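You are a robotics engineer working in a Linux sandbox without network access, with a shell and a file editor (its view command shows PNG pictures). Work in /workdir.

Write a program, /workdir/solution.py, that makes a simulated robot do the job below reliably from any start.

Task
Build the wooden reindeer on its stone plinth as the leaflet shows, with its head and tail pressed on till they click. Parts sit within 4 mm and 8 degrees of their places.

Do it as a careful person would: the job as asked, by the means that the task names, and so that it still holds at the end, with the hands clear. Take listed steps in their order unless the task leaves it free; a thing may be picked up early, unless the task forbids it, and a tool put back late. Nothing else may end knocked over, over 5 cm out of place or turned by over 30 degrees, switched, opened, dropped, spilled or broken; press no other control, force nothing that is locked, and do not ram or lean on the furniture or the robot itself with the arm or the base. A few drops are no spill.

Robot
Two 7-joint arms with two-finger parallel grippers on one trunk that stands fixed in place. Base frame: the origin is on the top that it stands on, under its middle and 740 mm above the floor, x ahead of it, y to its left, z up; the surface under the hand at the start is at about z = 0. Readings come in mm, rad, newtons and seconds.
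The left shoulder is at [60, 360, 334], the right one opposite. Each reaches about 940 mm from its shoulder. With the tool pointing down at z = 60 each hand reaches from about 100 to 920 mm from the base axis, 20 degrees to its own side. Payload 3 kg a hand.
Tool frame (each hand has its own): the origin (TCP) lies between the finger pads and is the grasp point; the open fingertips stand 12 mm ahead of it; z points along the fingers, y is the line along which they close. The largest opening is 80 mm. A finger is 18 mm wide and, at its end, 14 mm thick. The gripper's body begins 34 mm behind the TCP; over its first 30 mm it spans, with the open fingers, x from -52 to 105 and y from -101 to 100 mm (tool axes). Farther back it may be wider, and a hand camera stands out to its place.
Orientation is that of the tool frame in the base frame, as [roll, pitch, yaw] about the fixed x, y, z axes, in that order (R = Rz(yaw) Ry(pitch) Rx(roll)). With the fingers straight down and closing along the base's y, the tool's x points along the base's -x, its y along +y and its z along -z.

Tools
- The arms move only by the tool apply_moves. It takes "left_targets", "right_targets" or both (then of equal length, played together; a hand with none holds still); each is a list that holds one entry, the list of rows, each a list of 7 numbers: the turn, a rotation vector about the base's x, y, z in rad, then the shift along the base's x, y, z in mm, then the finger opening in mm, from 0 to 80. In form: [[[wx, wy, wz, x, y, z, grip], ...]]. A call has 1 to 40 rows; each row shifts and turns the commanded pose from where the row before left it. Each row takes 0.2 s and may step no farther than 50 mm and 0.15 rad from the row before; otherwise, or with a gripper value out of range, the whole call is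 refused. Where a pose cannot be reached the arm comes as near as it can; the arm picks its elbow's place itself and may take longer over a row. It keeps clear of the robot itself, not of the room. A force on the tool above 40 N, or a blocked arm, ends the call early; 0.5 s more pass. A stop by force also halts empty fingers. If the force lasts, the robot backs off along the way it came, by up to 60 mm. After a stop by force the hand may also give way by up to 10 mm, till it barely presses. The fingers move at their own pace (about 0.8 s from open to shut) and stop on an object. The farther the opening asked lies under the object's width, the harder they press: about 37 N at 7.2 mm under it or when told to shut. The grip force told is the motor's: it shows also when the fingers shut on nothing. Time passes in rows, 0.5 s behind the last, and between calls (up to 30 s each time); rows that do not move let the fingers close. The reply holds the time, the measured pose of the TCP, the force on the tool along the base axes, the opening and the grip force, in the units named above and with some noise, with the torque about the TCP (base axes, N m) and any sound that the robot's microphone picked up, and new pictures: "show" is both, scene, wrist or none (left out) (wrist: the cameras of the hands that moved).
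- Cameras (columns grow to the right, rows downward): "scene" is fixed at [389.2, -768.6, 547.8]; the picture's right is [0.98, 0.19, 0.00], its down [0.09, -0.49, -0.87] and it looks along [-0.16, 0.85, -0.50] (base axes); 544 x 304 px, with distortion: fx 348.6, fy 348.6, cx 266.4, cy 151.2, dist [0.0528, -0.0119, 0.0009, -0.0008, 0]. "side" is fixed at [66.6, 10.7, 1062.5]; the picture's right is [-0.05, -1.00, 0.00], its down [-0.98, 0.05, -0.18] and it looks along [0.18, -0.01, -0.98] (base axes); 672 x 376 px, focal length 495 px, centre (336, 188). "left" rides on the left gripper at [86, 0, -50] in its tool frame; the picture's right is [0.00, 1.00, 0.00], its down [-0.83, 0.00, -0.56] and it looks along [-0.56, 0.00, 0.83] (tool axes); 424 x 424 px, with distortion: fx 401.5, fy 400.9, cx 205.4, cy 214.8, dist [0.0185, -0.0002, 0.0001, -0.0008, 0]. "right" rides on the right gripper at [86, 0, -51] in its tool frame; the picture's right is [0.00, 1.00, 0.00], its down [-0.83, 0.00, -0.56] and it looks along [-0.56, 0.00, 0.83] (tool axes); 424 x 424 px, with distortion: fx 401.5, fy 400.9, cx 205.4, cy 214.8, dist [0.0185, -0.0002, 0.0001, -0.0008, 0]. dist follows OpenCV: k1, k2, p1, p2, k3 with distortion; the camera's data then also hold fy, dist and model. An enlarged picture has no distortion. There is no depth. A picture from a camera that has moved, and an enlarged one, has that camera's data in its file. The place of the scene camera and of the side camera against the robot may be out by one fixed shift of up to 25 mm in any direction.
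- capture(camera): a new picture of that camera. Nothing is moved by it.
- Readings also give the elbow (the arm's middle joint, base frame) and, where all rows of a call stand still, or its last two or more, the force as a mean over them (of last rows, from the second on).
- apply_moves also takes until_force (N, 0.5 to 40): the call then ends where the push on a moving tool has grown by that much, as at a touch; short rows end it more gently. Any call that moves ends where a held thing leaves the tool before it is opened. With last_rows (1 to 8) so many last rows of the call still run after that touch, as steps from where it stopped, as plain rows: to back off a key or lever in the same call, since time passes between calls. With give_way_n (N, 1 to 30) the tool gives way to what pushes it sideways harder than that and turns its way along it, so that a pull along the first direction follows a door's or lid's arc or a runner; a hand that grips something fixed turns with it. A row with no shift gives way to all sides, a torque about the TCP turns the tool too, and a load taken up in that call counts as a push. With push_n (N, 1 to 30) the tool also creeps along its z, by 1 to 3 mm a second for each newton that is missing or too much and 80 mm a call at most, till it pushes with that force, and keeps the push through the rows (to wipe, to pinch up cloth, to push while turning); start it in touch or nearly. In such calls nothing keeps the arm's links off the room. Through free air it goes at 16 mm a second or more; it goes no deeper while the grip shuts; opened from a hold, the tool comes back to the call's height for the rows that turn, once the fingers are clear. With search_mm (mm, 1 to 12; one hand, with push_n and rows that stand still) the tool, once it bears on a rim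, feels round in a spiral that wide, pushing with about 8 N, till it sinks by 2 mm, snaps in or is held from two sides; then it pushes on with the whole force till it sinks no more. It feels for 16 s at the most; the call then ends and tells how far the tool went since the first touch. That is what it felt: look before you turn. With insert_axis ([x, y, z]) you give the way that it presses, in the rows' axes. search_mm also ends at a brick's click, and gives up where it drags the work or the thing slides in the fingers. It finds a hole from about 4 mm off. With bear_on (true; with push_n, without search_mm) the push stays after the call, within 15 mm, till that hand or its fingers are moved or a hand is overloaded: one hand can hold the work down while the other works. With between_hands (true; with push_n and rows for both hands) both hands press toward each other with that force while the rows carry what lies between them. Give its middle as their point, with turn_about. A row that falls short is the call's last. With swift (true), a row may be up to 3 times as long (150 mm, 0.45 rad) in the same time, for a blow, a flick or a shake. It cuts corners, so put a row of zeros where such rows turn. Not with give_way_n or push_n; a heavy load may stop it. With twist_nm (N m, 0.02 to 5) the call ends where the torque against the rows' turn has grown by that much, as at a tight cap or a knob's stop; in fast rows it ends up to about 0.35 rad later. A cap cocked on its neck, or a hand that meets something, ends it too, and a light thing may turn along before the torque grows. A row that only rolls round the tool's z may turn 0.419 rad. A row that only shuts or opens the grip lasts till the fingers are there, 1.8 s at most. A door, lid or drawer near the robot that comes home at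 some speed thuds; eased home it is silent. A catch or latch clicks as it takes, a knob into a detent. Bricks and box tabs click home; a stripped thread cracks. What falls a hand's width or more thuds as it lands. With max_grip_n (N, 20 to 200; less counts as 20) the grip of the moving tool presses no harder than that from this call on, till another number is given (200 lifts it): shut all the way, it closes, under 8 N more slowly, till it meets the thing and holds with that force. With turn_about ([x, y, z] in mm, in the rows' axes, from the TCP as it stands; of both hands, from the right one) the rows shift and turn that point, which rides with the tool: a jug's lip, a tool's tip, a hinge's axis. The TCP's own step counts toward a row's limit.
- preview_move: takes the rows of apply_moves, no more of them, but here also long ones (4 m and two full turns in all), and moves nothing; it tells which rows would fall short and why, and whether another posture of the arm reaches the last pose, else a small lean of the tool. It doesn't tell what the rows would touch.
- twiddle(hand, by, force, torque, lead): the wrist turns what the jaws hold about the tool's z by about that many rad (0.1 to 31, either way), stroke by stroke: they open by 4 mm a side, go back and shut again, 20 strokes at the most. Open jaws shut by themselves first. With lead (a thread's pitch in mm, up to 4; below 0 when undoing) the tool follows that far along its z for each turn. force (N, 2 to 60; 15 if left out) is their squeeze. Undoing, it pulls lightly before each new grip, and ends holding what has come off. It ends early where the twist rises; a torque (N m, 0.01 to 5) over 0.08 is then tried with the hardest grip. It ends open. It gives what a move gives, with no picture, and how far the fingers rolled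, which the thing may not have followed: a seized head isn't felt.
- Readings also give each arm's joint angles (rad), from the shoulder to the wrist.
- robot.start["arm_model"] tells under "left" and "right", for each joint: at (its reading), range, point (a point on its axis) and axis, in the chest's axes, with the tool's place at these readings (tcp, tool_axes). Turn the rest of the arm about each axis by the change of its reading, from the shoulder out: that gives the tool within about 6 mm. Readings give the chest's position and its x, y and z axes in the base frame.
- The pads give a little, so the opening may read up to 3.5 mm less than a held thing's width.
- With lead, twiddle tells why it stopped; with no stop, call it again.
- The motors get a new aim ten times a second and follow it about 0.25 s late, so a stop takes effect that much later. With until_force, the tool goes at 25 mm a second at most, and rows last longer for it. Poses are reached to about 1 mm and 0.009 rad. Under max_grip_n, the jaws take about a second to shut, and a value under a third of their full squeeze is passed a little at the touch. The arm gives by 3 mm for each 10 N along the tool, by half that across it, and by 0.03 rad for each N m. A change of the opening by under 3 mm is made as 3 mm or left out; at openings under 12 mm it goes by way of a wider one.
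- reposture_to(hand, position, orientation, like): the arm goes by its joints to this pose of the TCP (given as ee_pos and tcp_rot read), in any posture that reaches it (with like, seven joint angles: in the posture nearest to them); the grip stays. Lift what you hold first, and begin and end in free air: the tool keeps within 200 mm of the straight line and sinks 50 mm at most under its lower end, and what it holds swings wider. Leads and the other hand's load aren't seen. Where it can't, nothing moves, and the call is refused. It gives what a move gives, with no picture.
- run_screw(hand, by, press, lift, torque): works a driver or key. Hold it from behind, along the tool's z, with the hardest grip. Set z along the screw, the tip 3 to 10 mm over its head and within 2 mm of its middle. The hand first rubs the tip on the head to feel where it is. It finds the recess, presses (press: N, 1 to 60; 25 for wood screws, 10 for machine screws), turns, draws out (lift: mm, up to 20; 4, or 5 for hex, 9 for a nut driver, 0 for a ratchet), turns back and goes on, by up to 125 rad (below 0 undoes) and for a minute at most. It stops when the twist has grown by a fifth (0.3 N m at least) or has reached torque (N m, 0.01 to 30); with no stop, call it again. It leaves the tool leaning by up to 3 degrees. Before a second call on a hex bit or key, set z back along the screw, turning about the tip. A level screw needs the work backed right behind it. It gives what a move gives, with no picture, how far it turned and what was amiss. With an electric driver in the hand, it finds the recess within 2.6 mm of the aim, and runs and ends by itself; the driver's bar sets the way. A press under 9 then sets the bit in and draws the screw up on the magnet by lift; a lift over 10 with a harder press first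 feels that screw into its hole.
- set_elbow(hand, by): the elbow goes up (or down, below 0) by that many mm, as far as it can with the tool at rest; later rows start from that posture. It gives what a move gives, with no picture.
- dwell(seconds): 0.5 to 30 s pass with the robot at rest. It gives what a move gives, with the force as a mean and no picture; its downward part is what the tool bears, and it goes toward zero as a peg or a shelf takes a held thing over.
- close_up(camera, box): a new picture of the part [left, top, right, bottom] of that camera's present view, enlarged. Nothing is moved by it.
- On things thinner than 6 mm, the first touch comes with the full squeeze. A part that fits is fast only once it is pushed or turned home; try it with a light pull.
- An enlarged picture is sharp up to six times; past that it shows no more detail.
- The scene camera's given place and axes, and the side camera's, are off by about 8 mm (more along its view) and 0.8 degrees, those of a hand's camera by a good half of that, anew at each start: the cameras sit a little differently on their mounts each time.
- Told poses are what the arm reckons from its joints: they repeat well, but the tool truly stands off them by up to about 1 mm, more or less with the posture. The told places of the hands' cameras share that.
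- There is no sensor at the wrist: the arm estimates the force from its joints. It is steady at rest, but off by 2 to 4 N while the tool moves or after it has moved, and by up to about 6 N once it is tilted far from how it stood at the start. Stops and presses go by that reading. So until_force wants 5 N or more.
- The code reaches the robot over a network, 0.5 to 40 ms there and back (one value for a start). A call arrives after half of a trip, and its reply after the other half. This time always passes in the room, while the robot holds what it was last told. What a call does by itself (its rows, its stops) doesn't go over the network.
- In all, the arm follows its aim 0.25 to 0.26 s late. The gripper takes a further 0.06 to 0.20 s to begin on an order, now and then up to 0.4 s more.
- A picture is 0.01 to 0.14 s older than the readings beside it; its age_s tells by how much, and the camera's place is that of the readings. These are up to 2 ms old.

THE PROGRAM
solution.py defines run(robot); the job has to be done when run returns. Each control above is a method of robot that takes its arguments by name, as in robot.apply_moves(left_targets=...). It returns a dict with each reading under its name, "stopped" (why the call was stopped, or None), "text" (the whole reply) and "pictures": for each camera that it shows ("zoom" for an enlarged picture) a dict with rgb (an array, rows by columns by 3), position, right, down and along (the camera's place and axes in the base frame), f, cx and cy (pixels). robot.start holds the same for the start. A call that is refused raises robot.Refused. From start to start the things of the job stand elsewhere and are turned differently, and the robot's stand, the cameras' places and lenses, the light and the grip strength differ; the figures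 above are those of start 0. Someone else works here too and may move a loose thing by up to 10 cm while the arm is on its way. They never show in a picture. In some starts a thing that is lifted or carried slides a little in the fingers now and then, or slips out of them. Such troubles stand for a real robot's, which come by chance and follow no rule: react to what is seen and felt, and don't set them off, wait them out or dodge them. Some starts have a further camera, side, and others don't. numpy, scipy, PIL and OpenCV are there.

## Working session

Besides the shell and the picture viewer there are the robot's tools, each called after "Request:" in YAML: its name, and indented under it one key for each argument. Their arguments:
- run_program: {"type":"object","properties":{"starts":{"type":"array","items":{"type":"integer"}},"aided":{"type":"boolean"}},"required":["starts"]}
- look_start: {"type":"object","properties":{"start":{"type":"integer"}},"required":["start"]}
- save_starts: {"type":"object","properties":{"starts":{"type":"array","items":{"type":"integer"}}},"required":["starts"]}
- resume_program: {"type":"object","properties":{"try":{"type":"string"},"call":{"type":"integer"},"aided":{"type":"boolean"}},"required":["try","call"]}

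Start 0 reads:
time_s: 0.0
left_ee_pos: [620.6, 257.4, 295.6]
left_tcp_rot: [3.142, 0.0, -3.14]
left_contact_force: [0.0, 0.0, 0.0]
left_wrist_torque: [0.0, 0.0, 0.0]
left_finger_gap: 80.0
left_grip_force: 0.1
left_joint angles: [0.113, 0.101, 0.07, 2.037, -0.009, 1.004, 0.188]
left_elbow: [173.4, 340.9, 640.1]
right_ee_pos: [536.2, -268.1, 261.1]
right_tcp_rot: [3.142, 0.002, -3.142]
right_contact_force: [0.0, 0.0, 0.0]
right_wrist_torque: [0.0, 0.0, 0.0]
right_finger_gap: 80.0
right_grip_force: 0.1
right_joint angles: [0.096, -0.096, 0.094, 2.379, 0.012, 0.857, 0.182]
right_elbow: [111.0, -347.0, 656.0]
chest position: [0.1, 0.2, 334.0]
chest axes: [[1.0, 0.0004, 0.0], [-0.0004, 1.0, 0.0], [0.0, 0.0, 1.0]]
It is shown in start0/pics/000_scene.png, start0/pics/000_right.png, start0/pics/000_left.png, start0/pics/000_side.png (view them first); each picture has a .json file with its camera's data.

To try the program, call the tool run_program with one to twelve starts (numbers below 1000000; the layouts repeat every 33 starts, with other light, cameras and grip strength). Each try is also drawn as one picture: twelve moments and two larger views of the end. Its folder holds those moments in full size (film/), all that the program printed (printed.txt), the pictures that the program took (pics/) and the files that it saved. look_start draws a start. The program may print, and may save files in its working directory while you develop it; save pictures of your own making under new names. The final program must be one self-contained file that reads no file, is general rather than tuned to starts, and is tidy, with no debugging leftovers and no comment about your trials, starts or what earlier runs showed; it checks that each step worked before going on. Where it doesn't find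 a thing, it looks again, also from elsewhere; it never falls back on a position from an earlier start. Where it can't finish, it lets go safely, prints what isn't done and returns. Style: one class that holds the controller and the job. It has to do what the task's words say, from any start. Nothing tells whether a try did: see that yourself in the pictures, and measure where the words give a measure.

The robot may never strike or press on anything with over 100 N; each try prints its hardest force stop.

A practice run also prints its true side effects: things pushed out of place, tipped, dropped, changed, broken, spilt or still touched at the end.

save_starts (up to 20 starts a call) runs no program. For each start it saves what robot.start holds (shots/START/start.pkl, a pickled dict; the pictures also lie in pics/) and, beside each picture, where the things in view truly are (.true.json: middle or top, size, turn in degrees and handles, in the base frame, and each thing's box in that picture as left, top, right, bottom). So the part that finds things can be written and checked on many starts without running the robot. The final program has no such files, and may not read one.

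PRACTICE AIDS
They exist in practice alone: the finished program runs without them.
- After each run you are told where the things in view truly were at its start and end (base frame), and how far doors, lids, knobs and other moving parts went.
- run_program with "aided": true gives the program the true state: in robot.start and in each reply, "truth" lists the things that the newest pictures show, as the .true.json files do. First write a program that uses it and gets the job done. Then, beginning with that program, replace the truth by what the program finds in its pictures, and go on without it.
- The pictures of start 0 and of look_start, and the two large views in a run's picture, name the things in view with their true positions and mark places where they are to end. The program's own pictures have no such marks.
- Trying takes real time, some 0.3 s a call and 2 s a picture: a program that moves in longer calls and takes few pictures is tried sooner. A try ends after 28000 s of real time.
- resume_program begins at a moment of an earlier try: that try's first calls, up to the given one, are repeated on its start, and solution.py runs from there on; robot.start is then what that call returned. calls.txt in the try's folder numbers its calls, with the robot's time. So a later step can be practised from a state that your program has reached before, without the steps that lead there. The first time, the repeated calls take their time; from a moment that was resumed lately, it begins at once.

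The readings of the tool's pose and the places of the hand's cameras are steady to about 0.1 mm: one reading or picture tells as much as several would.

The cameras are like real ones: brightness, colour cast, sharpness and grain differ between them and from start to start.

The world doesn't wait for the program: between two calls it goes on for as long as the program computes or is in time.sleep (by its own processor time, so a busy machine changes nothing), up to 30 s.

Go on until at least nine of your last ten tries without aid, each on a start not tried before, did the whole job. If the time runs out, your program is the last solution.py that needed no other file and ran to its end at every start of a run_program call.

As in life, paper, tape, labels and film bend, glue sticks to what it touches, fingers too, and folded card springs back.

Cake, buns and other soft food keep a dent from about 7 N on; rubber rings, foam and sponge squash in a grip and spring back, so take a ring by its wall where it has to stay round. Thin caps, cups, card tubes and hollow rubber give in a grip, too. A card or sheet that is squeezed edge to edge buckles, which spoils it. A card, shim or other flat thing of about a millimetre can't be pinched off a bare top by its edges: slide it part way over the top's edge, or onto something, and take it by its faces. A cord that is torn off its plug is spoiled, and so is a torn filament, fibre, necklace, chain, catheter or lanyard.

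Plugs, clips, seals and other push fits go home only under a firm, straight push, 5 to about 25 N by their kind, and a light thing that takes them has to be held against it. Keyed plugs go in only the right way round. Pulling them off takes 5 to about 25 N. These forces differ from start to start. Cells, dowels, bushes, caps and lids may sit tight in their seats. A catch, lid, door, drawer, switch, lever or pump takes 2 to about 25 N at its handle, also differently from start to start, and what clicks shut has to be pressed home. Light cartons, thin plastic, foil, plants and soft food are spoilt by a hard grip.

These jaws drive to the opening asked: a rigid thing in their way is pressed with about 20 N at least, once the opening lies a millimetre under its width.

```bash
cd /workdir; ls -laR . | head -60; cat start0/pics/*.json; nproc; python3 -c "import cv2, scipy, numpy; print(cv2.__version__, scipy.__version__, numpy.__version__)"
```

```text
.:
total 16
drwxr-xr-x  4 agent agent 4096 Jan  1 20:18 .
drwxr-xr-x 22 root  root  4096 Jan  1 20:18 ..
drwxr-xr-x  2 agent agent 4096 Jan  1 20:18 pics
drwxr-xr-x  3 agent agent 4096 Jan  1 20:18 start0

./pics:
total 8
drwxr-xr-x 2 agent agent 4096 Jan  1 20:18 .
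drwxr-xr-x 4 agent agent 4096 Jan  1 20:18 ..

./start0:
total 12
drwxr-xr-x 3 agent agent 4096 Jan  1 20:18 .
drwxr-xr-x 4 agent agent 4096 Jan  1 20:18 ..
drwxr-xr-x 2 agent agent 4096 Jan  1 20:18 pics

./start0/pics:
total 1112
drwxr-xr-x 2 agent agent   4096 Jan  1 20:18 .
drwxr-xr-x 3 agent agent   4096 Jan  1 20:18 ..
-rw-r--r-- 1 agent agent    271 Jan  1  1970 000_left.json
-rw-r--r-- 1 agent agent 265528 Jan  1  1970 000_left.png
-rw-r--r-- 1 agent agent    274 Jan  1  1970 000_right.json
-rw-r--r-- 1 agent agent 242219 Jan  1  1970 000_right.png
-rw-r--r-- 1 agent agent    271 Jan  1  1970 000_scene.json
-rw-r--r-- 1 agent agent 213998 Jan  1  1970 000_scene.png
-rw-r--r-- 1 agent agent    195 Jan  1  1970 000_side.json
-rw-r--r-- 1 agent agent 381700 Jan  1  1970 000_side.png
{"position": [534.2, 256.2, 344.9], "right": [-0.0008, 1.0, 0.0001], "down": [0.8274, 0.0006, 0.5616], "along": [0.5616, 0.0005, -0.8274], "f": 401.5, "cx": 205.4, "cy": 214.8, "fy": 400.9, "dist": [0.0185, -0.0002, 0.0001, -0.0008, 0], "model": "radial", "age_s": 0.018}{"position": [448.4, -267.8, 312.0], "right": [0.0004, 1.0, -0.0002], "down": [0.8266, -0.0002, 0.5628], "along": [0.5628, -0.0004, -0.8266], "f": 401.5, "cx": 205.4, "cy": 214.8, "fy": 400.9, "dist": [0.0185, -0.0002, 0.0001, -0.0008, 0], "model": "radial", "age_s": 0.045}{"position": [389.2, -768.6, 547.8], "right": [0.9818, 0.1897, 0.0], "down": [0.0949, -0.491, -0.866], "along": [-0.1643, 0.8503, -0.5001], "f": 348.6, "cx": 266.4, "cy": 151.2, "fy": 348.6, "dist": [0.0528, -0.0119, 0.0009, -0.0008, 0], "model": "radial", "age_s": 0.04}{"position": [66.6, 10.7, 1062.5], "right": [-0.0539, -0.9985, 0.0], "down": [-0.9831, 0.0531, -0.1754], "along": [0.1752, -0.0095, -0.9845], "f": 495.2, "cx": 336.0, "cy": 188.0, "age_s":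 0.026}2
4.12.0 1.16.1 2.3.5
```

View /workdir/start0/pics/000_scene.png

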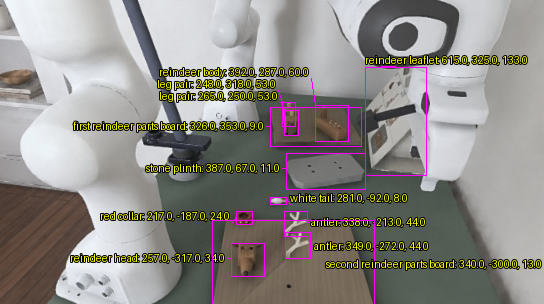

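View /workdir/start0/pics/000_right.png

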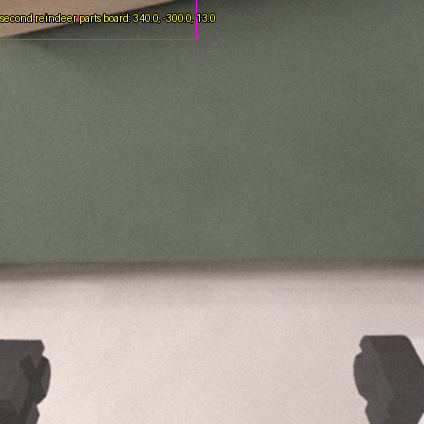

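View /workdir/start0/pics/000_left.png

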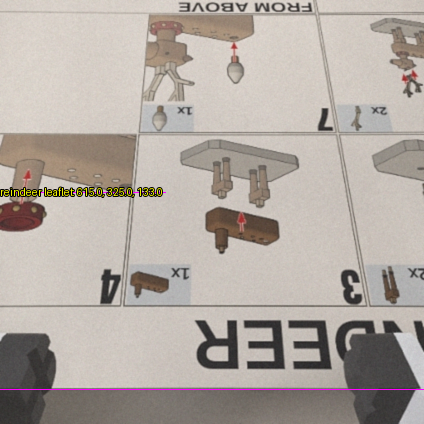

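View /workdir/start0/pics/000_side.png

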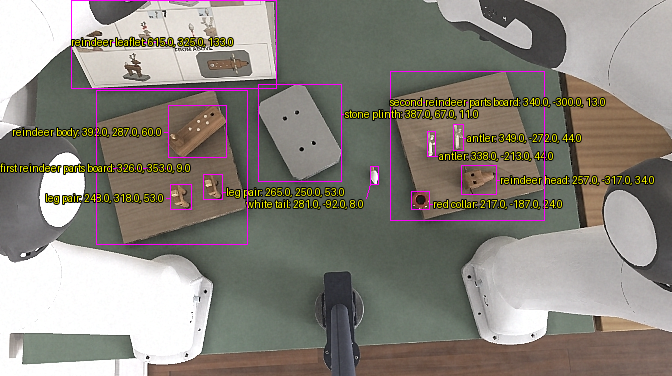

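Request:
save_starts:
  starts: [0,1,2,3,4,5,6,7,8,9,10,11,12,13,14,15,16,17,18,19]

```text
shots/0: start.pkl, pics/000_scene.true.json, pics/000_right.true.json, pics/000_left.true.json, pics/000_side.true.json
shots/1: start.pkl, pics/000_scene.true.json, pics/000_right.true.json, pics/000_left.true.json, pics/000_side.true.json
shots/2: start.pkl, pics/000_scene.true.json, pics/000_right.true.json, pics/000_left.true.json, pics/000_side.true.json
shots/3: start.pkl, pics/000_scene.true.json, pics/000_right.true.json, pics/000_left.true.json, pics/000_side.true.json
shots/4: start.pkl, pics/000_scene.true.json, pics/000_right.true.json, pics/000_left.true.json, pics/000_side.true.json
shots/5: start.pkl, pics/000_scene.true.json, pics/000_right.true.json, pics/000_left.true.json, pics/000_side.true.json
shots/6: start.pkl, pics/000_scene.true.json, pics/000_right.true.json, pics/000_left.true.json, pics/000_side.true.json
shots/7: start.pkl, pics/000_scene.true.json, pics/000_right.true.json, pics/000_left.true.json, pics/000_side.true.json
shots/8: start.pkl, pics/000_scene.true.json, pics/000_right.true.json, pics/000_left.true.json, pics/000_side.true.json
shots/9: start.pkl, pics/000_scene.true.json, pics/000_right.true.json, pics/000_left.true.json, pics/000_side.true.json
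shots/10: start.pkl, pics/000_scene.true.json, pics/000_right.true.json, pics/000_left.true.json, pics/000_side.true.json
shots/11: start.pkl, pics/000_scene.true.json, pics/000_right.true.json, pics/000_left.true.json, pics/000_side.true.json
shots/12: start.pkl, pics/000_scene.true.json, pics/000_right.true.json, pics/000_left.true.json, pics/000_side.true.json
shots/13: start.pkl, pics/000_scene.true.json, pics/000_right.true.json, pics/000_left.true.json, pics/000_side.true.json
shots/14: start.pkl, pics/000_scene.true.json, pics/000_right.true.json, pics/000_left.true.json, pics/000_side.true.json
shots/15: start.pkl, pics/000_scene.true.json, pics/000_right.true.json, pics/000_left.true.json, pics/000_side.true.json
shots/16: start.pkl, pics/000_scene.true.json, pics/000_right.true.json, pics/000_left.true.json, pics/000_side.true.json
shots/17: start.pkl, pics/000_scene.true.json, pics/000_right.true.json, pics/000_left.true.json, pics/000_side.true.json
shots/18: start.pkl, pics/000_scene.true.json, pics/000_right.true.json, pics/000_left.true.json, pics/000_side.true.json
shots/19: start.pkl, pics/000_scene.true.json, pics/000_right.true.json, pics/000_left.true.json, pics/000_side.true.json
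```

Request:
look_start:
  start: 1

```text
time_s: 0.0
left_ee_pos: [544.3, 103.1, 280.4]
left_tcp_rot: [-3.141, 0.0, -3.14]
left_contact_force: [0.0, 0.0, 0.0]
left_wrist_torque: [0.0, 0.0, 0.0]
left_finger_gap: 80.0
left_grip_force: 0.0
left_joint angles: [0.428, 0.058, 0.061, 2.138, -0.003, 0.948, 0.49]
left_elbow: [149.0, 313.9, 645.3]
right_ee_pos: [573.7, -389.7, 254.9]
right_tcp_rot: [-3.141, 0.0, 3.142]
right_contact_force: [0.0, 0.0, 0.0]
right_wrist_torque: [0.0, 0.0, 0.0]
right_finger_gap: 80.0
right_grip_force: 0.1
right_joint angles: [-0.068, -0.002, 0.01, 2.285, 0.0, 0.859, -0.058]
right_elbow: [142.0, -364.9, 650.0]
chest position: [-0.0, -0.0, 334.0]
chest axes: [[1.0, 0.0004, 0.0], [-0.0004, 1.0, 0.0], [0.0, 0.0, 1.0]]
pictures: runs/002_start1/pics/000_scene.png, runs/002_start1/pics/000_right.png, runs/002_start1/pics/000_left.png, runs/002_start1/pics/000_side.png
```

Request:
save_starts:
  starts: [20,21,22,23,24,25,26,27,28,29,30,31,32]

```text
shots/20: start.pkl, pics/000_scene.true.json, pics/000_right.true.json, pics/000_left.true.json, pics/000_side.true.json
shots/21: start.pkl, pics/000_scene.true.json, pics/000_right.true.json, pics/000_left.true.json, pics/000_side.true.json
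shots/22: start.pkl, pics/000_scene.true.json, pics/000_right.true.json, pics/000_left.true.json, pics/000_side.true.json
shots/23: start.pkl, pics/000_scene.true.json, pics/000_right.true.json, pics/000_left.true.json, pics/000_side.true.json
shots/24: start.pkl, pics/000_scene.true.json, pics/000_right.true.json, pics/000_left.true.json, pics/000_side.true.json
shots/25: start.pkl, pics/000_scene.true.json, pics/000_right.true.json, pics/000_left.true.json, pics/000_side.true.json
shots/26: start.pkl, pics/000_scene.true.json, pics/000_right.true.json, pics/000_left.true.json, pics/000_side.true.json
shots/27: start.pkl, pics/000_scene.true.json, pics/000_right.true.json, pics/000_left.true.json, pics/000_side.true.json
shots/28: start.pkl, pics/000_scene.true.json, pics/000_right.true.json, pics/000_left.true.json, pics/000_side.true.json
shots/29: start.pkl, pics/000_scene.true.json, pics/000_right.true.json, pics/000_left.true.json, pics/000_side.true.json
shots/30: start.pkl, pics/000_scene.true.json, pics/000_right.true.json, pics/000_left.true.json, pics/000_side.true.json
shots/31: start.pkl, pics/000_scene.true.json, pics/000_right.true.json, pics/000_left.true.json, pics/000_side.true.json
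shots/32: start.pkl, pics/000_scene.true.json, pics/000_right.true.json, pics/000_left.true.json, pics/000_side.true.json
```

```bash
cd /workdir; ls -R shots/0; python3 -m json.tool shots/0/pics/000_side.true.json | tr -d ' \n' ; echo; python3 -c "
import pickle
d=pickle.load(open('shots/0/start.pkl','rb'))
for k,v in d.items():
    if k=='pictures':
        for c,p in v.items(): print(c,{a:(b if a!='rgb' else b.shape) for a,b in p.items()})
    else: print(repr(k),v)
"
```

```text
shots/0:
pics
start.pkl

shots/0/pics:
000_left.json
000_left.png
000_left.true.json
000_right.json
000_right.png
000_right.true.json
000_scene.json
000_scene.png
000_scene.true.json
000_side.json
000_side.png
000_side.true.json
{"time_s":0.0,"things":[{"name":"stoneplinth","centre":[387.0,67.0,11.0],"size":[200.0,120.0,22.0],"yaw":-155.0,"tilt":0,"foot_top_z":[0.0,22.0],"box":[258,84,341,181]},{"name":"legpair","centre":[265.0,250.0,53.0],"size":[16.0,44.0,98.0],"yaw":-76.0,"tilt":0,"foot_top_z":[4.0,102.0],"box":[203,174,222,199]},{"name":"legpair","centre":[248.0,318.0,53.0],"size":[16.0,44.0,98.0],"yaw":-76.0,"tilt":0,"foot_top_z":[4.0,102.0],"box":[170,184,191,209]},{"name":"reindeerbody","centre":[392.0,287.0,60.0],"size":[128.0,42.0,83.0],"yaw":129.0,"tilt":0,"foot_top_z":[18.0,101.0],"box":[168,105,226,157]},{"name":"redcollar","centre":[217.0,-187.0,24.0],"size":[35.0,35.0,12.0],"yaw":169.0,"tilt":0,"foot_top_z":[18.0,30.0],"box":[411,191,429,209]},{"name":"antler","centre":[338.0,-213.0,44.0],"size":[8.0,44.0,78.0],"yaw":-79.0,"tilt":3,"foot_top_z":[4.0,84.0],"box":[427,131,435,156]},{"name":"antler","centre":[349.0,-272.0,44.0],"size":[8.0,44.0,78.0],"yaw":-79.0,"tilt":3,"foot_top_z":[4.0,84.0],"box":[453,124,463,150]},{"name":"reindeerhead","centre":[257.0,-317.0,34.0],"size":[69.0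,66.0,32.0],"yaw":-79.0,"tilt":0,"foot_top_z":[18.0,50.0],"box":[461,165,496,194]},{"name":"whitetail","centre":[281.0,-92.0,8.0],"size":[17.0,17.0,40.0],"yaw":-172.0,"tilt":93,"foot_top_z":[-1.0,18.0],"box":[370,166,378,184]},{"name":"reindeerleaflet","centre":[615.0,325.0,133.0],"size":[420.0,193.0,265.0],"yaw":-90.0,"tilt":0,"foot_top_z":[0.0,265.0],"box":[71,0,276,88]},{"name":"secondreindeerpartsboard","centre":[340.0,-300.0,13.0],"size":[270.0,280.0,26.0],"yaw":-79.0,"tilt":0,"foot_top_z":[0.0,26.0],"box":[390,71,544,220]},{"name":"firstreindeerpartsboard","centre":[326.0,353.0,9.0],"size":[270.0,280.0,18.0],"yaw":-76.0,"tilt":0,"foot_top_z":[0.0,18.0],"box":[96,90,247,244]}]}
'stopped' None
'text' time_s: 0.0
left_ee_pos: [620.6, 257.4, 295.6]
left_tcp_rot: [3.142, 0.0, -3.14]
left_contact_force: [0.0, 0.0, 0.0]
left_wrist_torque: [0.0, 0.0, 0.0]
left_finger_gap: 80.0
left_grip_force: 0.1
left_joint angles: [0.113, 0.101, 0.07, 2.037, -0.009, 1.004, 0.188]
left_elbow: [173.4, 340.9, 640.1]
right_ee_pos: [536.2, -268.1, 261.1]
right_tcp_rot: [3.142, 0.002, -3.142]
right_contact_force: [0.0, 0.0, 0.0]
right_wrist_torque: [0.0, 0.0, 0.0]
right_finger_gap: 80.0
right_grip_force: 0.1
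right_joint angles: [0.096, -0.096, 0.094, 2.379, 0.012, 0.857, 0.182]
right_elbow: [111.0, -347.0, 656.0]
chest position: [0.1, 0.2, 334.0]
chest axes: [[1.0, 0.0004, 0.0], [-0.0004, 1.0, 0.0], [0.0, 0.0, 1.0]]
'time_s' 0.0
'left_ee_pos' [620.6, 257.4, 295.6]
'left_tcp_rot' [3.142, 0.0, -3.14]
'left_contact_force' [0.0, 0.0, 0.0]
'left_wrist_torque' [0.0, 0.0, 0.0]
'left_finger_gap' 80.0
'left_grip_force' 0.1
'left_joint angles' [0.113, 0.101, 0.07, 2.037, -0.009, 1.004, 0.188]
'left_elbow' [173.4, 340.9, 640.1]
'right_ee_pos' [536.2, -268.1, 261.1]
'right_tcp_rot' [3.142, 0.002, -3.142]
'right_contact_force' [0.0, 0.0, 0.0]
'right_wrist_torque' [0.0, 0.0, 0.0]
'right_finger_gap' 80.0
'right_grip_force' 0.1
'right_joint angles' [0.096, -0.096, 0.094, 2.379, 0.012, 0.857, 0.182]
'right_elbow' [111.0, -347.0, 656.0]
'chest position' [0.1, 0.2, 334.0]
'chest axes' [[1.0, 0.0004, 0.0], [-0.0004, 1.0, 0.0], [0.0, 0.0, 1.0]]
scene {'position': array([ 389.2, -768.6,  547.8]), 'right': array([0.9818, 0.1897, 0.    ]), 'down': array([ 0.0949, -0.491 , -0.866 ]), 'along': array([-0.1643,  0.8503, -0.5001]), 'f': 348.6, 'cx': 266.4, 'cy': 151.2, 'fy': 348.6, 'dist': array([ 0.0528, -0.0119,  0.0009, -0.0008,  0.    ]), 'model': 'radial', 'age_s': 0.04, 'rgb': (304, 544, 3)}
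right {'position': array([ 448.4, -267.8,  312. ]), 'right': array([ 4.e-04,  1.e+00, -2.e-04]), 'down': array([ 8.266e-01, -2.000e-04,  5.628e-01]), 'along': array([ 5.628e-01, -4.000e-04, -8.266e-01]), 'f': 401.5, 'cx': 205.4, 'cy': 214.8, 'fy': 400.9, 'dist': array([ 0.0185, -0.0002,  0.0001, -0.0008,  0.    ]), 'model': 'radial', 'age_s': 0.045, 'rgb': (424, 424, 3)}
left {'position': array([534.2, 256.2, 344.9]), 'right': array([-8.e-04,  1.e+00,  1.e-04]), 'down': array([8.274e-01, 6.000e-04, 5.616e-01]), 'along': array([ 5.616e-01,  5.000e-04, -8.274e-01]), 'f': 401.5, 'cx': 205.4, 'cy': 214.8, 'fy': 400.9, 'dist': array([ 0.0185, -0.0002,  0.0001, -0.0008,  0.    ]), 'model': 'radial', 'age_s': 0.018, 'rgb': (424, 424, 3)}
side {'position': array([  66.6,   10.7, 1062.5]), 'right': array([-0.0539, -0.9985,  0.    ]), 'down': array([-0.9831,  0.0531, -0.1754]), 'along': array([ 0.1752, -0.0095, -0.9845]), 'f': 495.2, 'cx': 336.0, 'cy': 188.0, 'age_s': 0.026, 'rgb': (376, 672, 3)}
'arm_model' {'left': {'at': [0.11292, 0.1021, 0.07034, 2.0375, -0.00838, 1.00287, 0.18884], 'range': [[-2.86234, 2.86234], [-1.72788, 1.72788], [-2.86234, 2.86234], [0.10472, 3.03687], [-2.86234, 2.86234], [-0.57596, 3.12414], [-3.64774, 2.07694]], 'point': [[60.0, 360.0, 0.0], [60.0, 360.0, 0.0], [92.0, 356.4, 314.4], [172.7, 341.4, 306.0], [534.4, 273.5, 168.8], [534.4, 273.5, 168.8], [620.7, 257.1, 61.7]], 'axis': [[0.0, 0.0, -1.0], [0.1128, 0.9936, 0.0], [-0.1012, 0.0115, -0.9948], [0.1819, 0.9833, -0.0072], [-0.8279, 0.1571, 0.5384], [0.1864, 0.9825, -0.0001], [0.0007, 0.0, 1.0]], 'slides': [False, False, False, False, False, False, False], 'tcp': [620.7, 257.1, -38.3], 'tool_axes': [[-1.0, -0.0014, 0.0007], [-0.0014, 1.0, 0.0], [-0.0007, 0.0, -1.0]]}, 'right': {'at': [0.09529, -0.09617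, 0.0939, 2.37871, 0.01152, 0.85765, 0.18134], 'range': [[-2.86234, 2.86234], [-1.72788, 1.72788], [-2.86234, 2.86234], [0.10472, 3.03687], [-2.86234, 2.86234], [-0.57596, 3.12414], [-3.64774, 2.07694]], 'point': [[60.0, -360.0, 0.0], [60.0, -360.0, 0.0], [29.8, -362.9, 314.6], [110.4, -347.4, 322.5], [449.2, -284.4, 134.0], [449.2, -284.4, 134.0], [535.9, -268.5, 27.1]], 'axis': [[0.0, 0.0, 1.0], [-0.0952, 0.9955, 0.0], [-0.0956, -0.0091, 0.9954], [-0.1878, 0.9822, -0.009], [0.7446, 0.1363, -0.6534], [-0.1804, 0.9836, -0.0003], [0.001, -0.0001, -1.0]], 'slides': [False, False, False, False, False, False, False], 'tcp': [536.0, -268.5, -72.9], 'tool_axes': [[-1.0, -0.0001, -0.001], [-0.0001, 1.0, -0.0001], [0.001, -0.0001, -1.0]]}}
```

```bash
cd /workdir; cat > dump.py <<'E'
import json,pickle,glob,os
for s in range(33):
    d=pickle.load(open(f'shots/{s}/start.pkl','rb'))
    th={}
    for f in glob.glob(f'shots/{s}/pics/*.true.json'):
        for t in json.load(open(f))['things']:
            th[(t['name'],tuple(t['centre']))]=t
    print(s,list(d['pictures'].keys()),'L',d['left_ee_pos'],'R',d['right_ee_pos'],'scene',d['pictures']['scene']['position'].round())
    print('   ',' | '.join(f"{k[0].replace('reindeer','')[:6]} {[int(c) for c in t['centre']]} y{int(t['yaw'])} t{t['tilt']}" for k,t in sorted(th.items())))
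E
python3 dump.py
python3 - <<'E'
from PIL import Image
import os
ims=[Image.open(f'/workdir/shots/{s}/pics/000_side.png') for s in range(33) if os.path.exists(f'/workdir/shots/{s}/pics/000_side.png')]
print(len(ims))
W=Image.new('RGB',(672*3,376*4))
for i,im in enumerate(ims[:12]): W.paste(im,(672*(i%3),376*(i//3)))
W.save('/tmp/m.png')
E
```

```text
0 ['scene', 'right', 'left', 'side'] L [620.6, 257.4, 295.6] R [536.2, -268.1, 261.1] scene [ 389. -769.  548.]
    antler [338, -213, 44] y-79 t3 | antler [349, -272, 44] y-79 t3 | first  [326, 353, 9] y-76 t0 | leg pa [248, 318, 53] y-76 t0 | leg pa [265, 250, 53] y-76 t0 | red co [217, -187, 24] y169 t0 |  body [392, 287, 60] y129 t0 |  head [257, -317, 34] y-79 t0 |  leafl [615, 325, 133] y-90 t0 | second [340, -300, 13] y-79 t0 | stone  [387, 67, 11] y-155 t0 | white  [281, -92, 8] y-172 t93
1 ['scene', 'right', 'left', 'side'] L [544.3, 103.1, 280.4] R [573.7, -389.7, 254.9] scene [ 306. -858.  460.]
    antler [371, -292, 44] y-99 t3 | antler [380, -233, 44] y-99 t3 | first  [333, 312, 9] y-78 t0 | leg pa [252, 280, 53] y-78 t0 | leg pa [267, 212, 53] y-78 t0 | red co [311, -153, 17] y-10 t90 |  body [381, 320, 60] y-163 t0 |  head [269, -303, 34] y-99 t0 |  leafl [615, 275, 133] y-90 t0 | second [353, -314, 13] y-99 t0 | stone  [408, -31, 11] y171 t0 | white  [341, -358, 26] y-99 t0
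2 ['scene', 'right', 'left', 'side'] L [551.7, -94.2, 285.2] R [420.8, -523.2, 262.3] scene [-86.  -3. 858.]
    antler [301, -295, 44] y-93 t3 | antler [304, -235, 44] y-93 t3 | leg pa [133, 164, 8] y-54 t89 | leg pa [261, 187, 53] y-90 t0 | red co [141, -233, 17] y52 t49 |  body [322, 305, 60] y-17 t0 |  head [201, -317, 34] y-93 t0 |  leafl [621, 233, 133] y-91 t0 | second [286, -319, 13] y-93 t0 | stone  [371, -29, 11] y-127 t0 | white  [339, -489, 8] y-17 t93
3 ['scene', 'right', 'left', 'side'] L [523.3, 95.4, 306.6] R [469.4, -344.9, 245.9] scene [ 295. -873.  510.]
    antler [349, -263, 44] y-87 t3 | antler [352, -323, 44] y-87 t3 | first  [350, 230, 9] y-90 t0 | leg pa [146, 243, 8] y-5 t89 | leg pa [265, 144, 53] y-90 t0 | red co [225, -180, 6] y24 t180 |  body [412, 178, 60] y-54 t0 |  head [254, -354, 34] y-87 t0 |  leafl [619, 204, 133] y-91 t0 | second [339, -349, 13] y-87 t0 | stone  [384, -73, 11] y-3 t0 | white  [441, -193, 8] y-31 t93
4 ['scene', 'right', 'left', 'side'] L [655.7, -5.2, 293.7] R [386.6, -549.5, 310.1] scene [  396. -1010.   398.]
    antler [368, -395, 44] y-119 t3 | antler [397, -342, 44] y-119 t3 | leg pa [147, 193, 8] y-50 t89 | leg pa [261, 188, 53] y-93 t0 | red co [290, -223, 17] y27 t46 |  body [338, 257, 60] y92 t0 |  head [268, -371, 34] y-119 t0 |  leafl [620, 242, 133] y-89 t0 | second [343, -410, 13] y-119 t0 | stone  [363, -98, 11] y-176 t0 | white  [317, -447, 26] y-119 t0
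5 ['scene', 'right', 'left', 'side'] L [558.3, 108.3, 338.3] R [542.3, -256.0, 276.8] scene [-89.  -8. 856.]
    antler [297, -132, 44] y-81 t3 | antler [306, -191, 44] y-81 t3 | leg pa [138, 234, 8] y146 t89 | leg pa [259, 363, 53] y-90 t0 | red co [128, -129, 16] y170 t42 |  body [435, 352, 60] y-164 t0 |  head [213, -234, 34] y-81 t0 |  leafl [625, 349, 133] y-90 t0 | second [296, -218, 13] y-81 t0 | stone  [320, 72, 11] y110 t0 | white  [370, -386, 8] y-3 t93
6 ['scene', 'right', 'left', 'side'] L [609.1, 93.7, 256.7] R [439.0, -307.3, 271.7] scene [ 188. -747.  530.]
    antler [359, -168, 44] y-84 t3 | antler [365, -228, 44] y-84 t3 | leg pa [265, 347, 53] y-90 t0 | leg pa [265, 417, 53] y-90 t0 | red co [166, -243, 6] y-17 t0 |  body [394, 429, 60] y-179 t0 |  head [269, -264, 34] y-84 t0 |  leafl [611, 320, 133] y-91 t0 | second [353, -254, 13] y-84 t0 | stone  [377, 26, 11] y169 t0 | white  [353, -299, 26] y-84 t0
7 ['scene', 'right', 'left', 'side'] L [618.7, 64.1, 305.6] R [541.4, -377.9, 285.3] scene [ 260. -850.  465.]
    antler [362, -322, 44] y-90 t3 | antler [362, -262, 44] y-90 t3 | leg pa [229, 284, 53] y-87 t0 | leg pa [234, 214, 53] y-87 t0 | red co [162, -265, 6] y53 t0 |  body [305, 348, 60] y2 t0 |  head [263, -349, 34] y-90 t0 |  leafl [617, 199, 133] y-88 t0 | second [348, -347, 13] y-90 t0 | stone  [405, -17, 11] y-86 t0 | white  [420, -171, 8] y138 t93
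8 ['scene', 'right', 'left', 'side'] L [602.3, 309.7, 301.6] R [534.1, -72.7, 242.7] scene [-87.  21. 859.]
    antler [295, -90, 44] y-93 t3 | antler [299, -30, 44] y-93 t3 | first  [328, 506, 9] y-97 t0 | leg pa [233, 433, 53] y-97 t0 | leg pa [242, 502, 53] y-97 t0 | red co [139, -183, 24] y-158 t0 |  body [419, 433, 60] y-54 t0 |  head [195, -111, 34] y-93 t0 |  leafl [614, 429, 133] y-88 t0 | second [280, -114, 13] y-93 t0 | stone  [364, 177, 11] y-104 t0 | white  [308, -285, 8] y173 t93
9 ['scene', 'right', 'left', 'side'] L [510.2, 115.0, 314.9] R [532.4, -449.7, 267.9] scene [ 302. -880.  544.]
    antler [362, -136, 44] y-88 t3 | antler [364, -196, 44] y-88 t3 | first  [329, 334, 9] y-100 t0 | leg pa [230, 265, 53] y-100 t0 | leg pa [242, 334, 53] y-100 t0 | red co [166, -247, 6] y-18 t0 |  body [389, 190, 60] y-170 t0 |  head [266, -227, 34] y-88 t0 |  leafl [615, 325, 133] y-90 t0 | second [351, -222, 13] y-88 t0 | stone  [493, 12, 11] y172 t0 | white  [334, -386, 8] y-174 t93
10 ['scene', 'right', 'left', 'side'] L [519.6, -18.0, 295.3] R [452.8, -512.2, 345.9] scene [  540. -1316.   437.]
    antler [358, -247, 44] y-84 t3 | antler [364, -307, 44] y-84 t3 | leg pa [139, 205, 8] y-78 t89 | leg pa [262, 305, 53] y-90 t0 | red co [154, -210, 6] y-19 t0 |  body [394, 322, 60] y-157 t0 |  head [268, -343, 34] y-84 t0 |  leafl [617, 207, 133] y-91 t0 | second [353, -333, 13] y-84 t0 | stone  [387, -60, 11] y-160 t0 | white  [352, -378, 26] y-84 t0
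11 ['scene', 'right', 'left', 'side'] L [508.4, 87.9, 332.8] R [456.3, -312.3, 285.1] scene [  271. -1158.   556.]
    antler [349, -215, 44] y-90 t3 | antler [349, -155, 44] y-90 t3 | leg pa [114, 218, 8] y54 t89 | leg pa [257, 283, 53] y-94 t0 | red co [153, -173, 6] y73 t0 |  body [377, 355, 60] y-115 t0 |  head [250, -242, 34] y-90 t0 |  leafl [618, 322, 133] y-91 t0 | second [335, -240, 13] y-90 t0 | stone  [385, 31, 11] y87 t0 | white  [330, -285, 26] y-90 t0
12 ['scene', 'right', 'left', 'side'] L [554.2, -72.7, 301.4] R [413.4, -547.9, 286.8] scene [ 548. -999.  341.]
    antler [366, -283, 44] y-87 t3 | antler [368, -343, 44] y-87 t3 | leg pa [105, 137, 8] y106 t89 | leg pa [256, 202, 53] y-95 t0 | red co [154, -228, 6] y-37 t0 |  body [361, 144, 60] y37 t0 |  head [270, -374, 34] y-87 t0 |  leafl [617, 247, 133] y-89 t0 | second [355, -369, 13] y-87 t0 | stone  [388, -56, 11] y-100 t0 | white  [352, -414, 26] y-87 t0
13 ['scene', 'right', 'left', 'side'] L [541.1, 143.2, 276.1] R [516.1, -343.0, 288.4] scene [ 436. -821.  388.]
    antler [346, -215, 44] y-93 t3 | antler [350, -155, 44] y-93 t3 | first  [326, 403, 9] y-99 t0 | leg pa [229, 332, 53] y-99 t0 | leg pa [240, 401, 53] y-99 t0 | red co [178, -255, 16] y-145 t41 |  body [395, 401, 60] y-31 t0 |  head [246, -236, 34] y-93 t0 |  leafl [606, 319, 133] y-92 t0 | second [331, -239, 13] y-93 t0 | stone  [361, 41, 11] y117 t0 | white  [323, -284, 26] y-93 t0
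14 ['scene', 'right', 'left', 'side'] L [519.8, -23.0, 268.1] R [435.0, -525.2, 336.4] scene [-84.   4. 859.]
    antler [363, -259, 44] y-85 t3 | antler [368, -319, 44] y-85 t3 | leg pa [137, 132, 8] y-103 t89 | leg pa [269, 288, 53] y-86 t0 | red co [151, -246, 6] y-10 t0 |  body [391, 228, 60] y-139 t0 |  head [271, -354, 34] y-85 t0 |  leafl [618, 210, 133] y-89 t0 | second [356, -345, 13] y-85 t0 | stone  [346, -59, 11] y9 t0 | white  [355, -391, 26] y-85 t0
15 ['scene', 'right', 'left', 'side'] L [557.7, -50.2, 264.2] R [371.5, -366.8, 315.2] scene [  172. -1239.   420.]
    antler [361, -350, 44] y-106 t3 | antler [377, -292, 44] y-106 t3 | leg pa [131, 188, 8] y-144 t89 | leg pa [270, 257, 53] y-92 t0 | red co [288, -242, 24] y169 t0 |  body [415, 257, 60] y-28 t0 |  head [258, -349, 34] y-106 t0 |  leafl [614, 251, 133] y-89 t0 | second [340, -370, 13] y-106 t0 | stone  [386, -87, 11] y-14 t0 | white  [323, -412, 26] y-106 t0
16 ['scene', 'right', 'left', 'side'] L [554.0, 82.3, 294.9] R [528.4, -329.3, 354.2] scene [ 460. -838.  316.]
    antler [349, -126, 44] y-86 t3 | antler [354, -186, 44] y-86 t3 | leg pa [219, 331, 53] y-104 t0 | leg pa [235, 399, 53] y-104 t0 | red co [158, -237, 6] y178 t0 |  body [350, 438, 60] y-55 t0 |  head [256, -219, 34] y-86 t0 |  leafl [605, 306, 133] y-91 t0 | second [341, -212, 13] y-86 t0 | stone  [321, 64, 11] y126 t0 | white  [347, -387, 8] y154 t93
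17 ['scene', 'right', 'left', 'side'] L [573.1, -69.4, 350.8] R [428.9, -550.8, 353.7] scene [  332. -1008.   502.]
    antler [365, -281, 44] y-96 t3 | antler [370, -221, 44] y-96 t3 | leg pa [128, 201, 8] y-56 t89 | leg pa [250, 185, 53] y-90 t0 | red co [158, -235, 6] y-157 t0 |  body [427, 185, 60] y-161 t0 |  head [263, -298, 34] y-96 t0 |  leafl [615, 225, 133] y-90 t0 | second [348, -304, 13] y-96 t0 | stone  [365, -40, 11] y-14 t0 | white  [322, -489, 8] y-160 t93
18 ['scene', 'right', 'left', 'side'] L [536.6, 36.7, 279.0] R [506.8, -478.9, 324.2] scene [  451. -1276.   548.]
    antler [358, -172, 44] y-81 t3 | antler [368, -231, 44] y-81 t3 | first  [355, 336, 9] y-89 t0 | leg pa [88, 220, 8] y81 t89 | leg pa [272, 249, 53] y-89 t0 | red co [165, -269, 6] y-171 t0 |  body [387, 219, 60] y167 t0 |  head [273, -272, 34] y-81 t0 |  leafl [615, 275, 133] y-90 t0 | second [357, -258, 13] y-81 t0 | stone  [514, -19, 11] y-180 t0 | white  [359, -303, 26] y-81 t0
19 ['scene', 'right', 'left', 'side'] L [494.7, 454.5, 261.1] R [550.4, -72.1, 254.9] scene [ 471. -915.  639.]
    antler [364, -2, 44] y-89 t3 | antler [365, -62, 44] y-89 t3 | first  [320, 507, 9] y-85 t0 | leg pa [237, 484, 53] y-85 t0 | leg pa [243, 415, 53] y-85 t0 | red co [151, -83, 6] y57 t0 |  body [307, 542, 60] y0 t0 |  head [266, -89, 34] y-89 t0 |  leafl [615, 434, 133] y-88 t0 | second [351, -87, 13] y-89 t0 | stone  [412, 199, 11] y105 t0 | white  [347, -132, 26] y-89 t0
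20 ['scene', 'right', 'left', 'side'] L [551.3, -97.1, 269.2] R [442.2, -481.7, 320.0] scene [ 195. -910.  557.]
    antler [361, -357, 44] y-98 t3 | antler [369, -298, 44] y-98 t3 | leg pa [218, 231, 53] y-106 t0 | leg pa [238, 299, 53] y-106 t0 | red co [252, -464, 24] y-164 t0 |  body [310, 169, 60] y-119 t0 |  head [259, -371, 34] y-98 t0 |  leafl [620, 228, 133] y-90 t0 | second [343, -380, 13] y-98 t0 | stone  [394, -56, 11] y120 t0 | white  [332, -424, 26] y-98 t0
21 ['scene', 'right', 'left', 'side'] L [644.4, -34.8, 259.2] R [425.0, -520.4, 340.6] scene [ 300. -962.  418.]
    antler [354, -327, 44] y-76 t3 | antler [368, -386, 44] y-76 t3 | leg pa [132, 156, 8] y-69 t89 | leg pa [266, 219, 53] y-90 t0 | red co [256, -309, 24] y54 t0 |  body [341, 273, 60] y-5 t0 |  head [277, -435, 34] y-76 t0 |  leafl [606, 244, 133] y-90 t0 | second [360, -413, 13] y-76 t0 | stone  [330, -64, 11] y-23 t0 | white  [365, -458, 26] y-76 t0
22 ['scene', 'right', 'left', 'side'] L [590.7, 238.7, 332.2] R [575.5, -181.9, 282.6] scene [  544. -1052.   478.]
    antler [355, -107, 44] y-81 t3 | antler [365, -167, 44] y-81 t3 | first  [342, 402, 9] y-92 t0 | leg pa [255, 319, 53] y-92 t0 | leg pa [257, 389, 53] y-92 t0 | red co [155, -57, 6] y-58 t0 |  body [413, 348, 60] y-93 t0 |  head [271, -208, 34] y-81 t0 |  leafl [614, 343, 133] y-92 t0 | second [354, -194, 13] y-81 t0 | stone  [331, 83, 11] y146 t0 | white  [357, -239, 26] y-81 t0
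23 ['scene', 'right', 'left', 'side'] L [556.2, -61.7, 273.8] R [382.3, -581.2, 320.0] scene [  -68. -1002.   526.]
    antler [363, -355, 44] y-101 t3 | antler [375, -296, 44] y-101 t3 | leg pa [105, 149, 8] y-131 t89 | leg pa [274, 193, 53] y-90 t0 | red co [247, -277, 24] y-6 t0 |  body [430, 322, 60] y-27 t0 |  head [261, -362, 34] y-101 t0 |  leafl [623, 209, 133] y-90 t0 | second [345, -376, 13] y-101 t0 | stone  [325, -37, 11] y55 t0 | white  [331, -420, 26] y-101 t0
24 ['scene', 'right', 'left', 'side'] L [509.9, 179.1, 345.2] R [508.2, -223.2, 301.8] scene [  552. -1067.   504.]
    antler [348, -243, 44] y-91 t3 | antler [349, -183, 44] y-91 t3 | leg pa [100, 231, 8] y-18 t89 | leg pa [233, 339, 53] y-93 t0 | red co [152, -121, 6] y-20 t0 |  body [409, 443, 60] y-113 t0 |  head [248, -268, 34] y-91 t0 |  leafl [615, 311, 133] y-90 t0 | second [333, -267, 13] y-91 t0 | stone  [388, 30, 11] y-3 t0 | white  [368, -95, 8] y-25 t93
25 ['scene', 'right', 'left', 'side'] L [513.8, -32.7, 262.5] R [431.6, -514.8, 253.2] scene [ -23. -932.  430.]
    antler [352, -373, 44] y-110 t3 | antler [372, -317, 44] y-110 t3 | first  [346, 242, 9] y-84 t0 | leg pa [263, 218, 53] y-84 t0 | leg pa [271, 149, 53] y-84 t0 | red co [199, -263, 6] y-61 t0 |  body [414, 236, 60] y178 t0 |  head [250, -365, 34] y-110 t0 |  leafl [615, 225, 133] y-90 t0 | second [330, -392, 13] y-110 t0 | stone  [481, -103, 11] y11 t0 | white  [311, -433, 26] y-110 t0
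26 ['scene', 'right', 'left', 'side'] L [607.5, -29.5, 331.1] R [385.9, -382.8, 319.2] scene [ 248. -894.  334.]
    antler [364, -267, 44] y-84 t3 | antler [370, -326, 44] y-84 t3 | leg pa [220, 225, 53] y-98 t0 | leg pa [230, 294, 53] y-98 t0 | red co [220, -299, 24] y9 t0 |  body [363, 311, 60] y-5 t0 |  head [274, -363, 34] y-84 t0 |  leafl [620, 230, 133] y-89 t0 | second [359, -353, 13] y-84 t0 | stone  [323, -4, 11] y171 t0 | white  [359, -398, 26] y-84 t0
27 ['scene', 'right', 'left', 'side'] L [553.5, 79.5, 329.2] R [480.3, -324.5, 324.6] scene [-83.  13. 860.]
    antler [356, -163, 44] y-86 t3 | antler [361, -223, 44] y-86 t3 | leg pa [248, 382, 53] y-82 t0 | leg pa [258, 313, 53] y-82 t0 | red co [273, -342, 24] y31 t0 |  body [333, 379, 60] y122 t0 |  head [264, -257, 34] y-86 t0 |  leafl [618, 269, 133] y-91 t0 | second [348, -249, 13] y-86 t0 | stone  [321, 41, 11] y-71 t0 | white  [347, -294, 26] y-86 t0
28 ['scene', 'right', 'left', 'side'] L [551.9, 47.4, 319.1] R [511.8, -419.6, 303.1] scene [ 253. -919.  371.]
    antler [359, -285, 44] y-93 t3 | antler [362, -225, 44] y-93 t3 | first  [353, 266, 9] y-89 t0 | leg pa [268, 250, 53] y-89 t0 | leg pa [269, 180, 53] y-89 t0 | red co [166, -215, 6] y-164 t0 |  body [453, 214, 60] y62 t0 |  head [258, -306, 34] y-93 t0 |  leafl [615, 297, 133] y-90 t0 | second [343, -309, 13] y-93 t0 | stone  [386, -22, 11] y116 t0 | white  [335, -354, 26] y-93 t0
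29 ['scene', 'right', 'left', 'side'] L [485.3, 0.4, 259.9] R [428.0, -471.6, 354.0] scene [ 360. -939.  436.]
    antler [323, -288, 44] y-98 t3 | antler [331, -229, 44] y-98 t3 | leg pa [44, 173, 8] y156 t89 | leg pa [200, 235, 53] y-90 t0 | red co [115, -223, 6] y101 t0 |  body [321, 315, 60] y-18 t0 |  head [221, -300, 34] y-98 t0 |  leafl [552, 319, 133] y-87 t0 | second [305, -311, 13] y-98 t0 | stone  [336, -12, 11] y-107 t0 | white  [294, -355, 26] y-98 t0
30 ['scene', 'right', 'left', 'side'] L [569.2, 184.1, 275.8] R [492.2, -266.5, 302.6] scene [  460. -1102.   497.]
    antler [356, -178, 44] y-90 t3 | antler [357, -238, 44] y-90 t3 | first  [324, 357, 9] y-89 t0 | leg pa [240, 341, 53] y-89 t0 | leg pa [241, 271, 53] y-89 t0 | red co [190, -259, 16] y-158 t40 |  body [418, 304, 60] y109 t0 |  head [258, -265, 34] y-90 t0 |  leafl [591, 283, 133] y-91 t0 | second [343, -263, 13] y-90 t0 | stone  [349, 88, 11] y161 t0 | white  [321, -93, 8] y156 t93
31 ['scene', 'right', 'left', 'side'] L [595.9, 158.4, 267.9] R [611.5, -246.6, 262.8] scene [ 479. -846.  422.]
    antler [295, -140, 44] y-84 t3 | antler [301, -200, 44] y-84 t3 | first  [348, 409, 9] y-96 t0 | leg pa [203, 213, 8] y-131 t89 | leg pa [262, 402, 53] y-96 t0 | red co [182, -92, 17] y-152 t46 |  body [349, 398, 60] y-73 t0 |  head [205, -236, 34] y-84 t0 |  leafl [619, 318, 133] y-90 t0 | second [289, -226, 13] y-84 t0 | stone  [319, 80, 11] y34 t0 | white  [353, -388, 8] y169 t93
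32 ['scene', 'right', 'left', 'side'] L [575.0, 138.4, 264.7] R [514.9, -361.3, 340.6] scene [ 308. -836.  473.]
    antler [335, -189, 44] y-90 t3 | antler [336, -249, 44] y-90 t3 | first  [352, 337, 9] y-93 t0 | leg pa [156, 203, 8] y88 t89 | leg pa [263, 257, 53] y-93 t0 | red co [155, -143, 6] y-138 t0 |  body [309, 392, 60] y-117 t0 |  head [236, -276, 34] y-90 t0 |  leafl [618, 268, 133] y-89 t0 | second [321, -274, 13] y-90 t0 | stone  [321, 33, 11] y110 t0 | white  [317, -319, 26] y-90 t0
33
```

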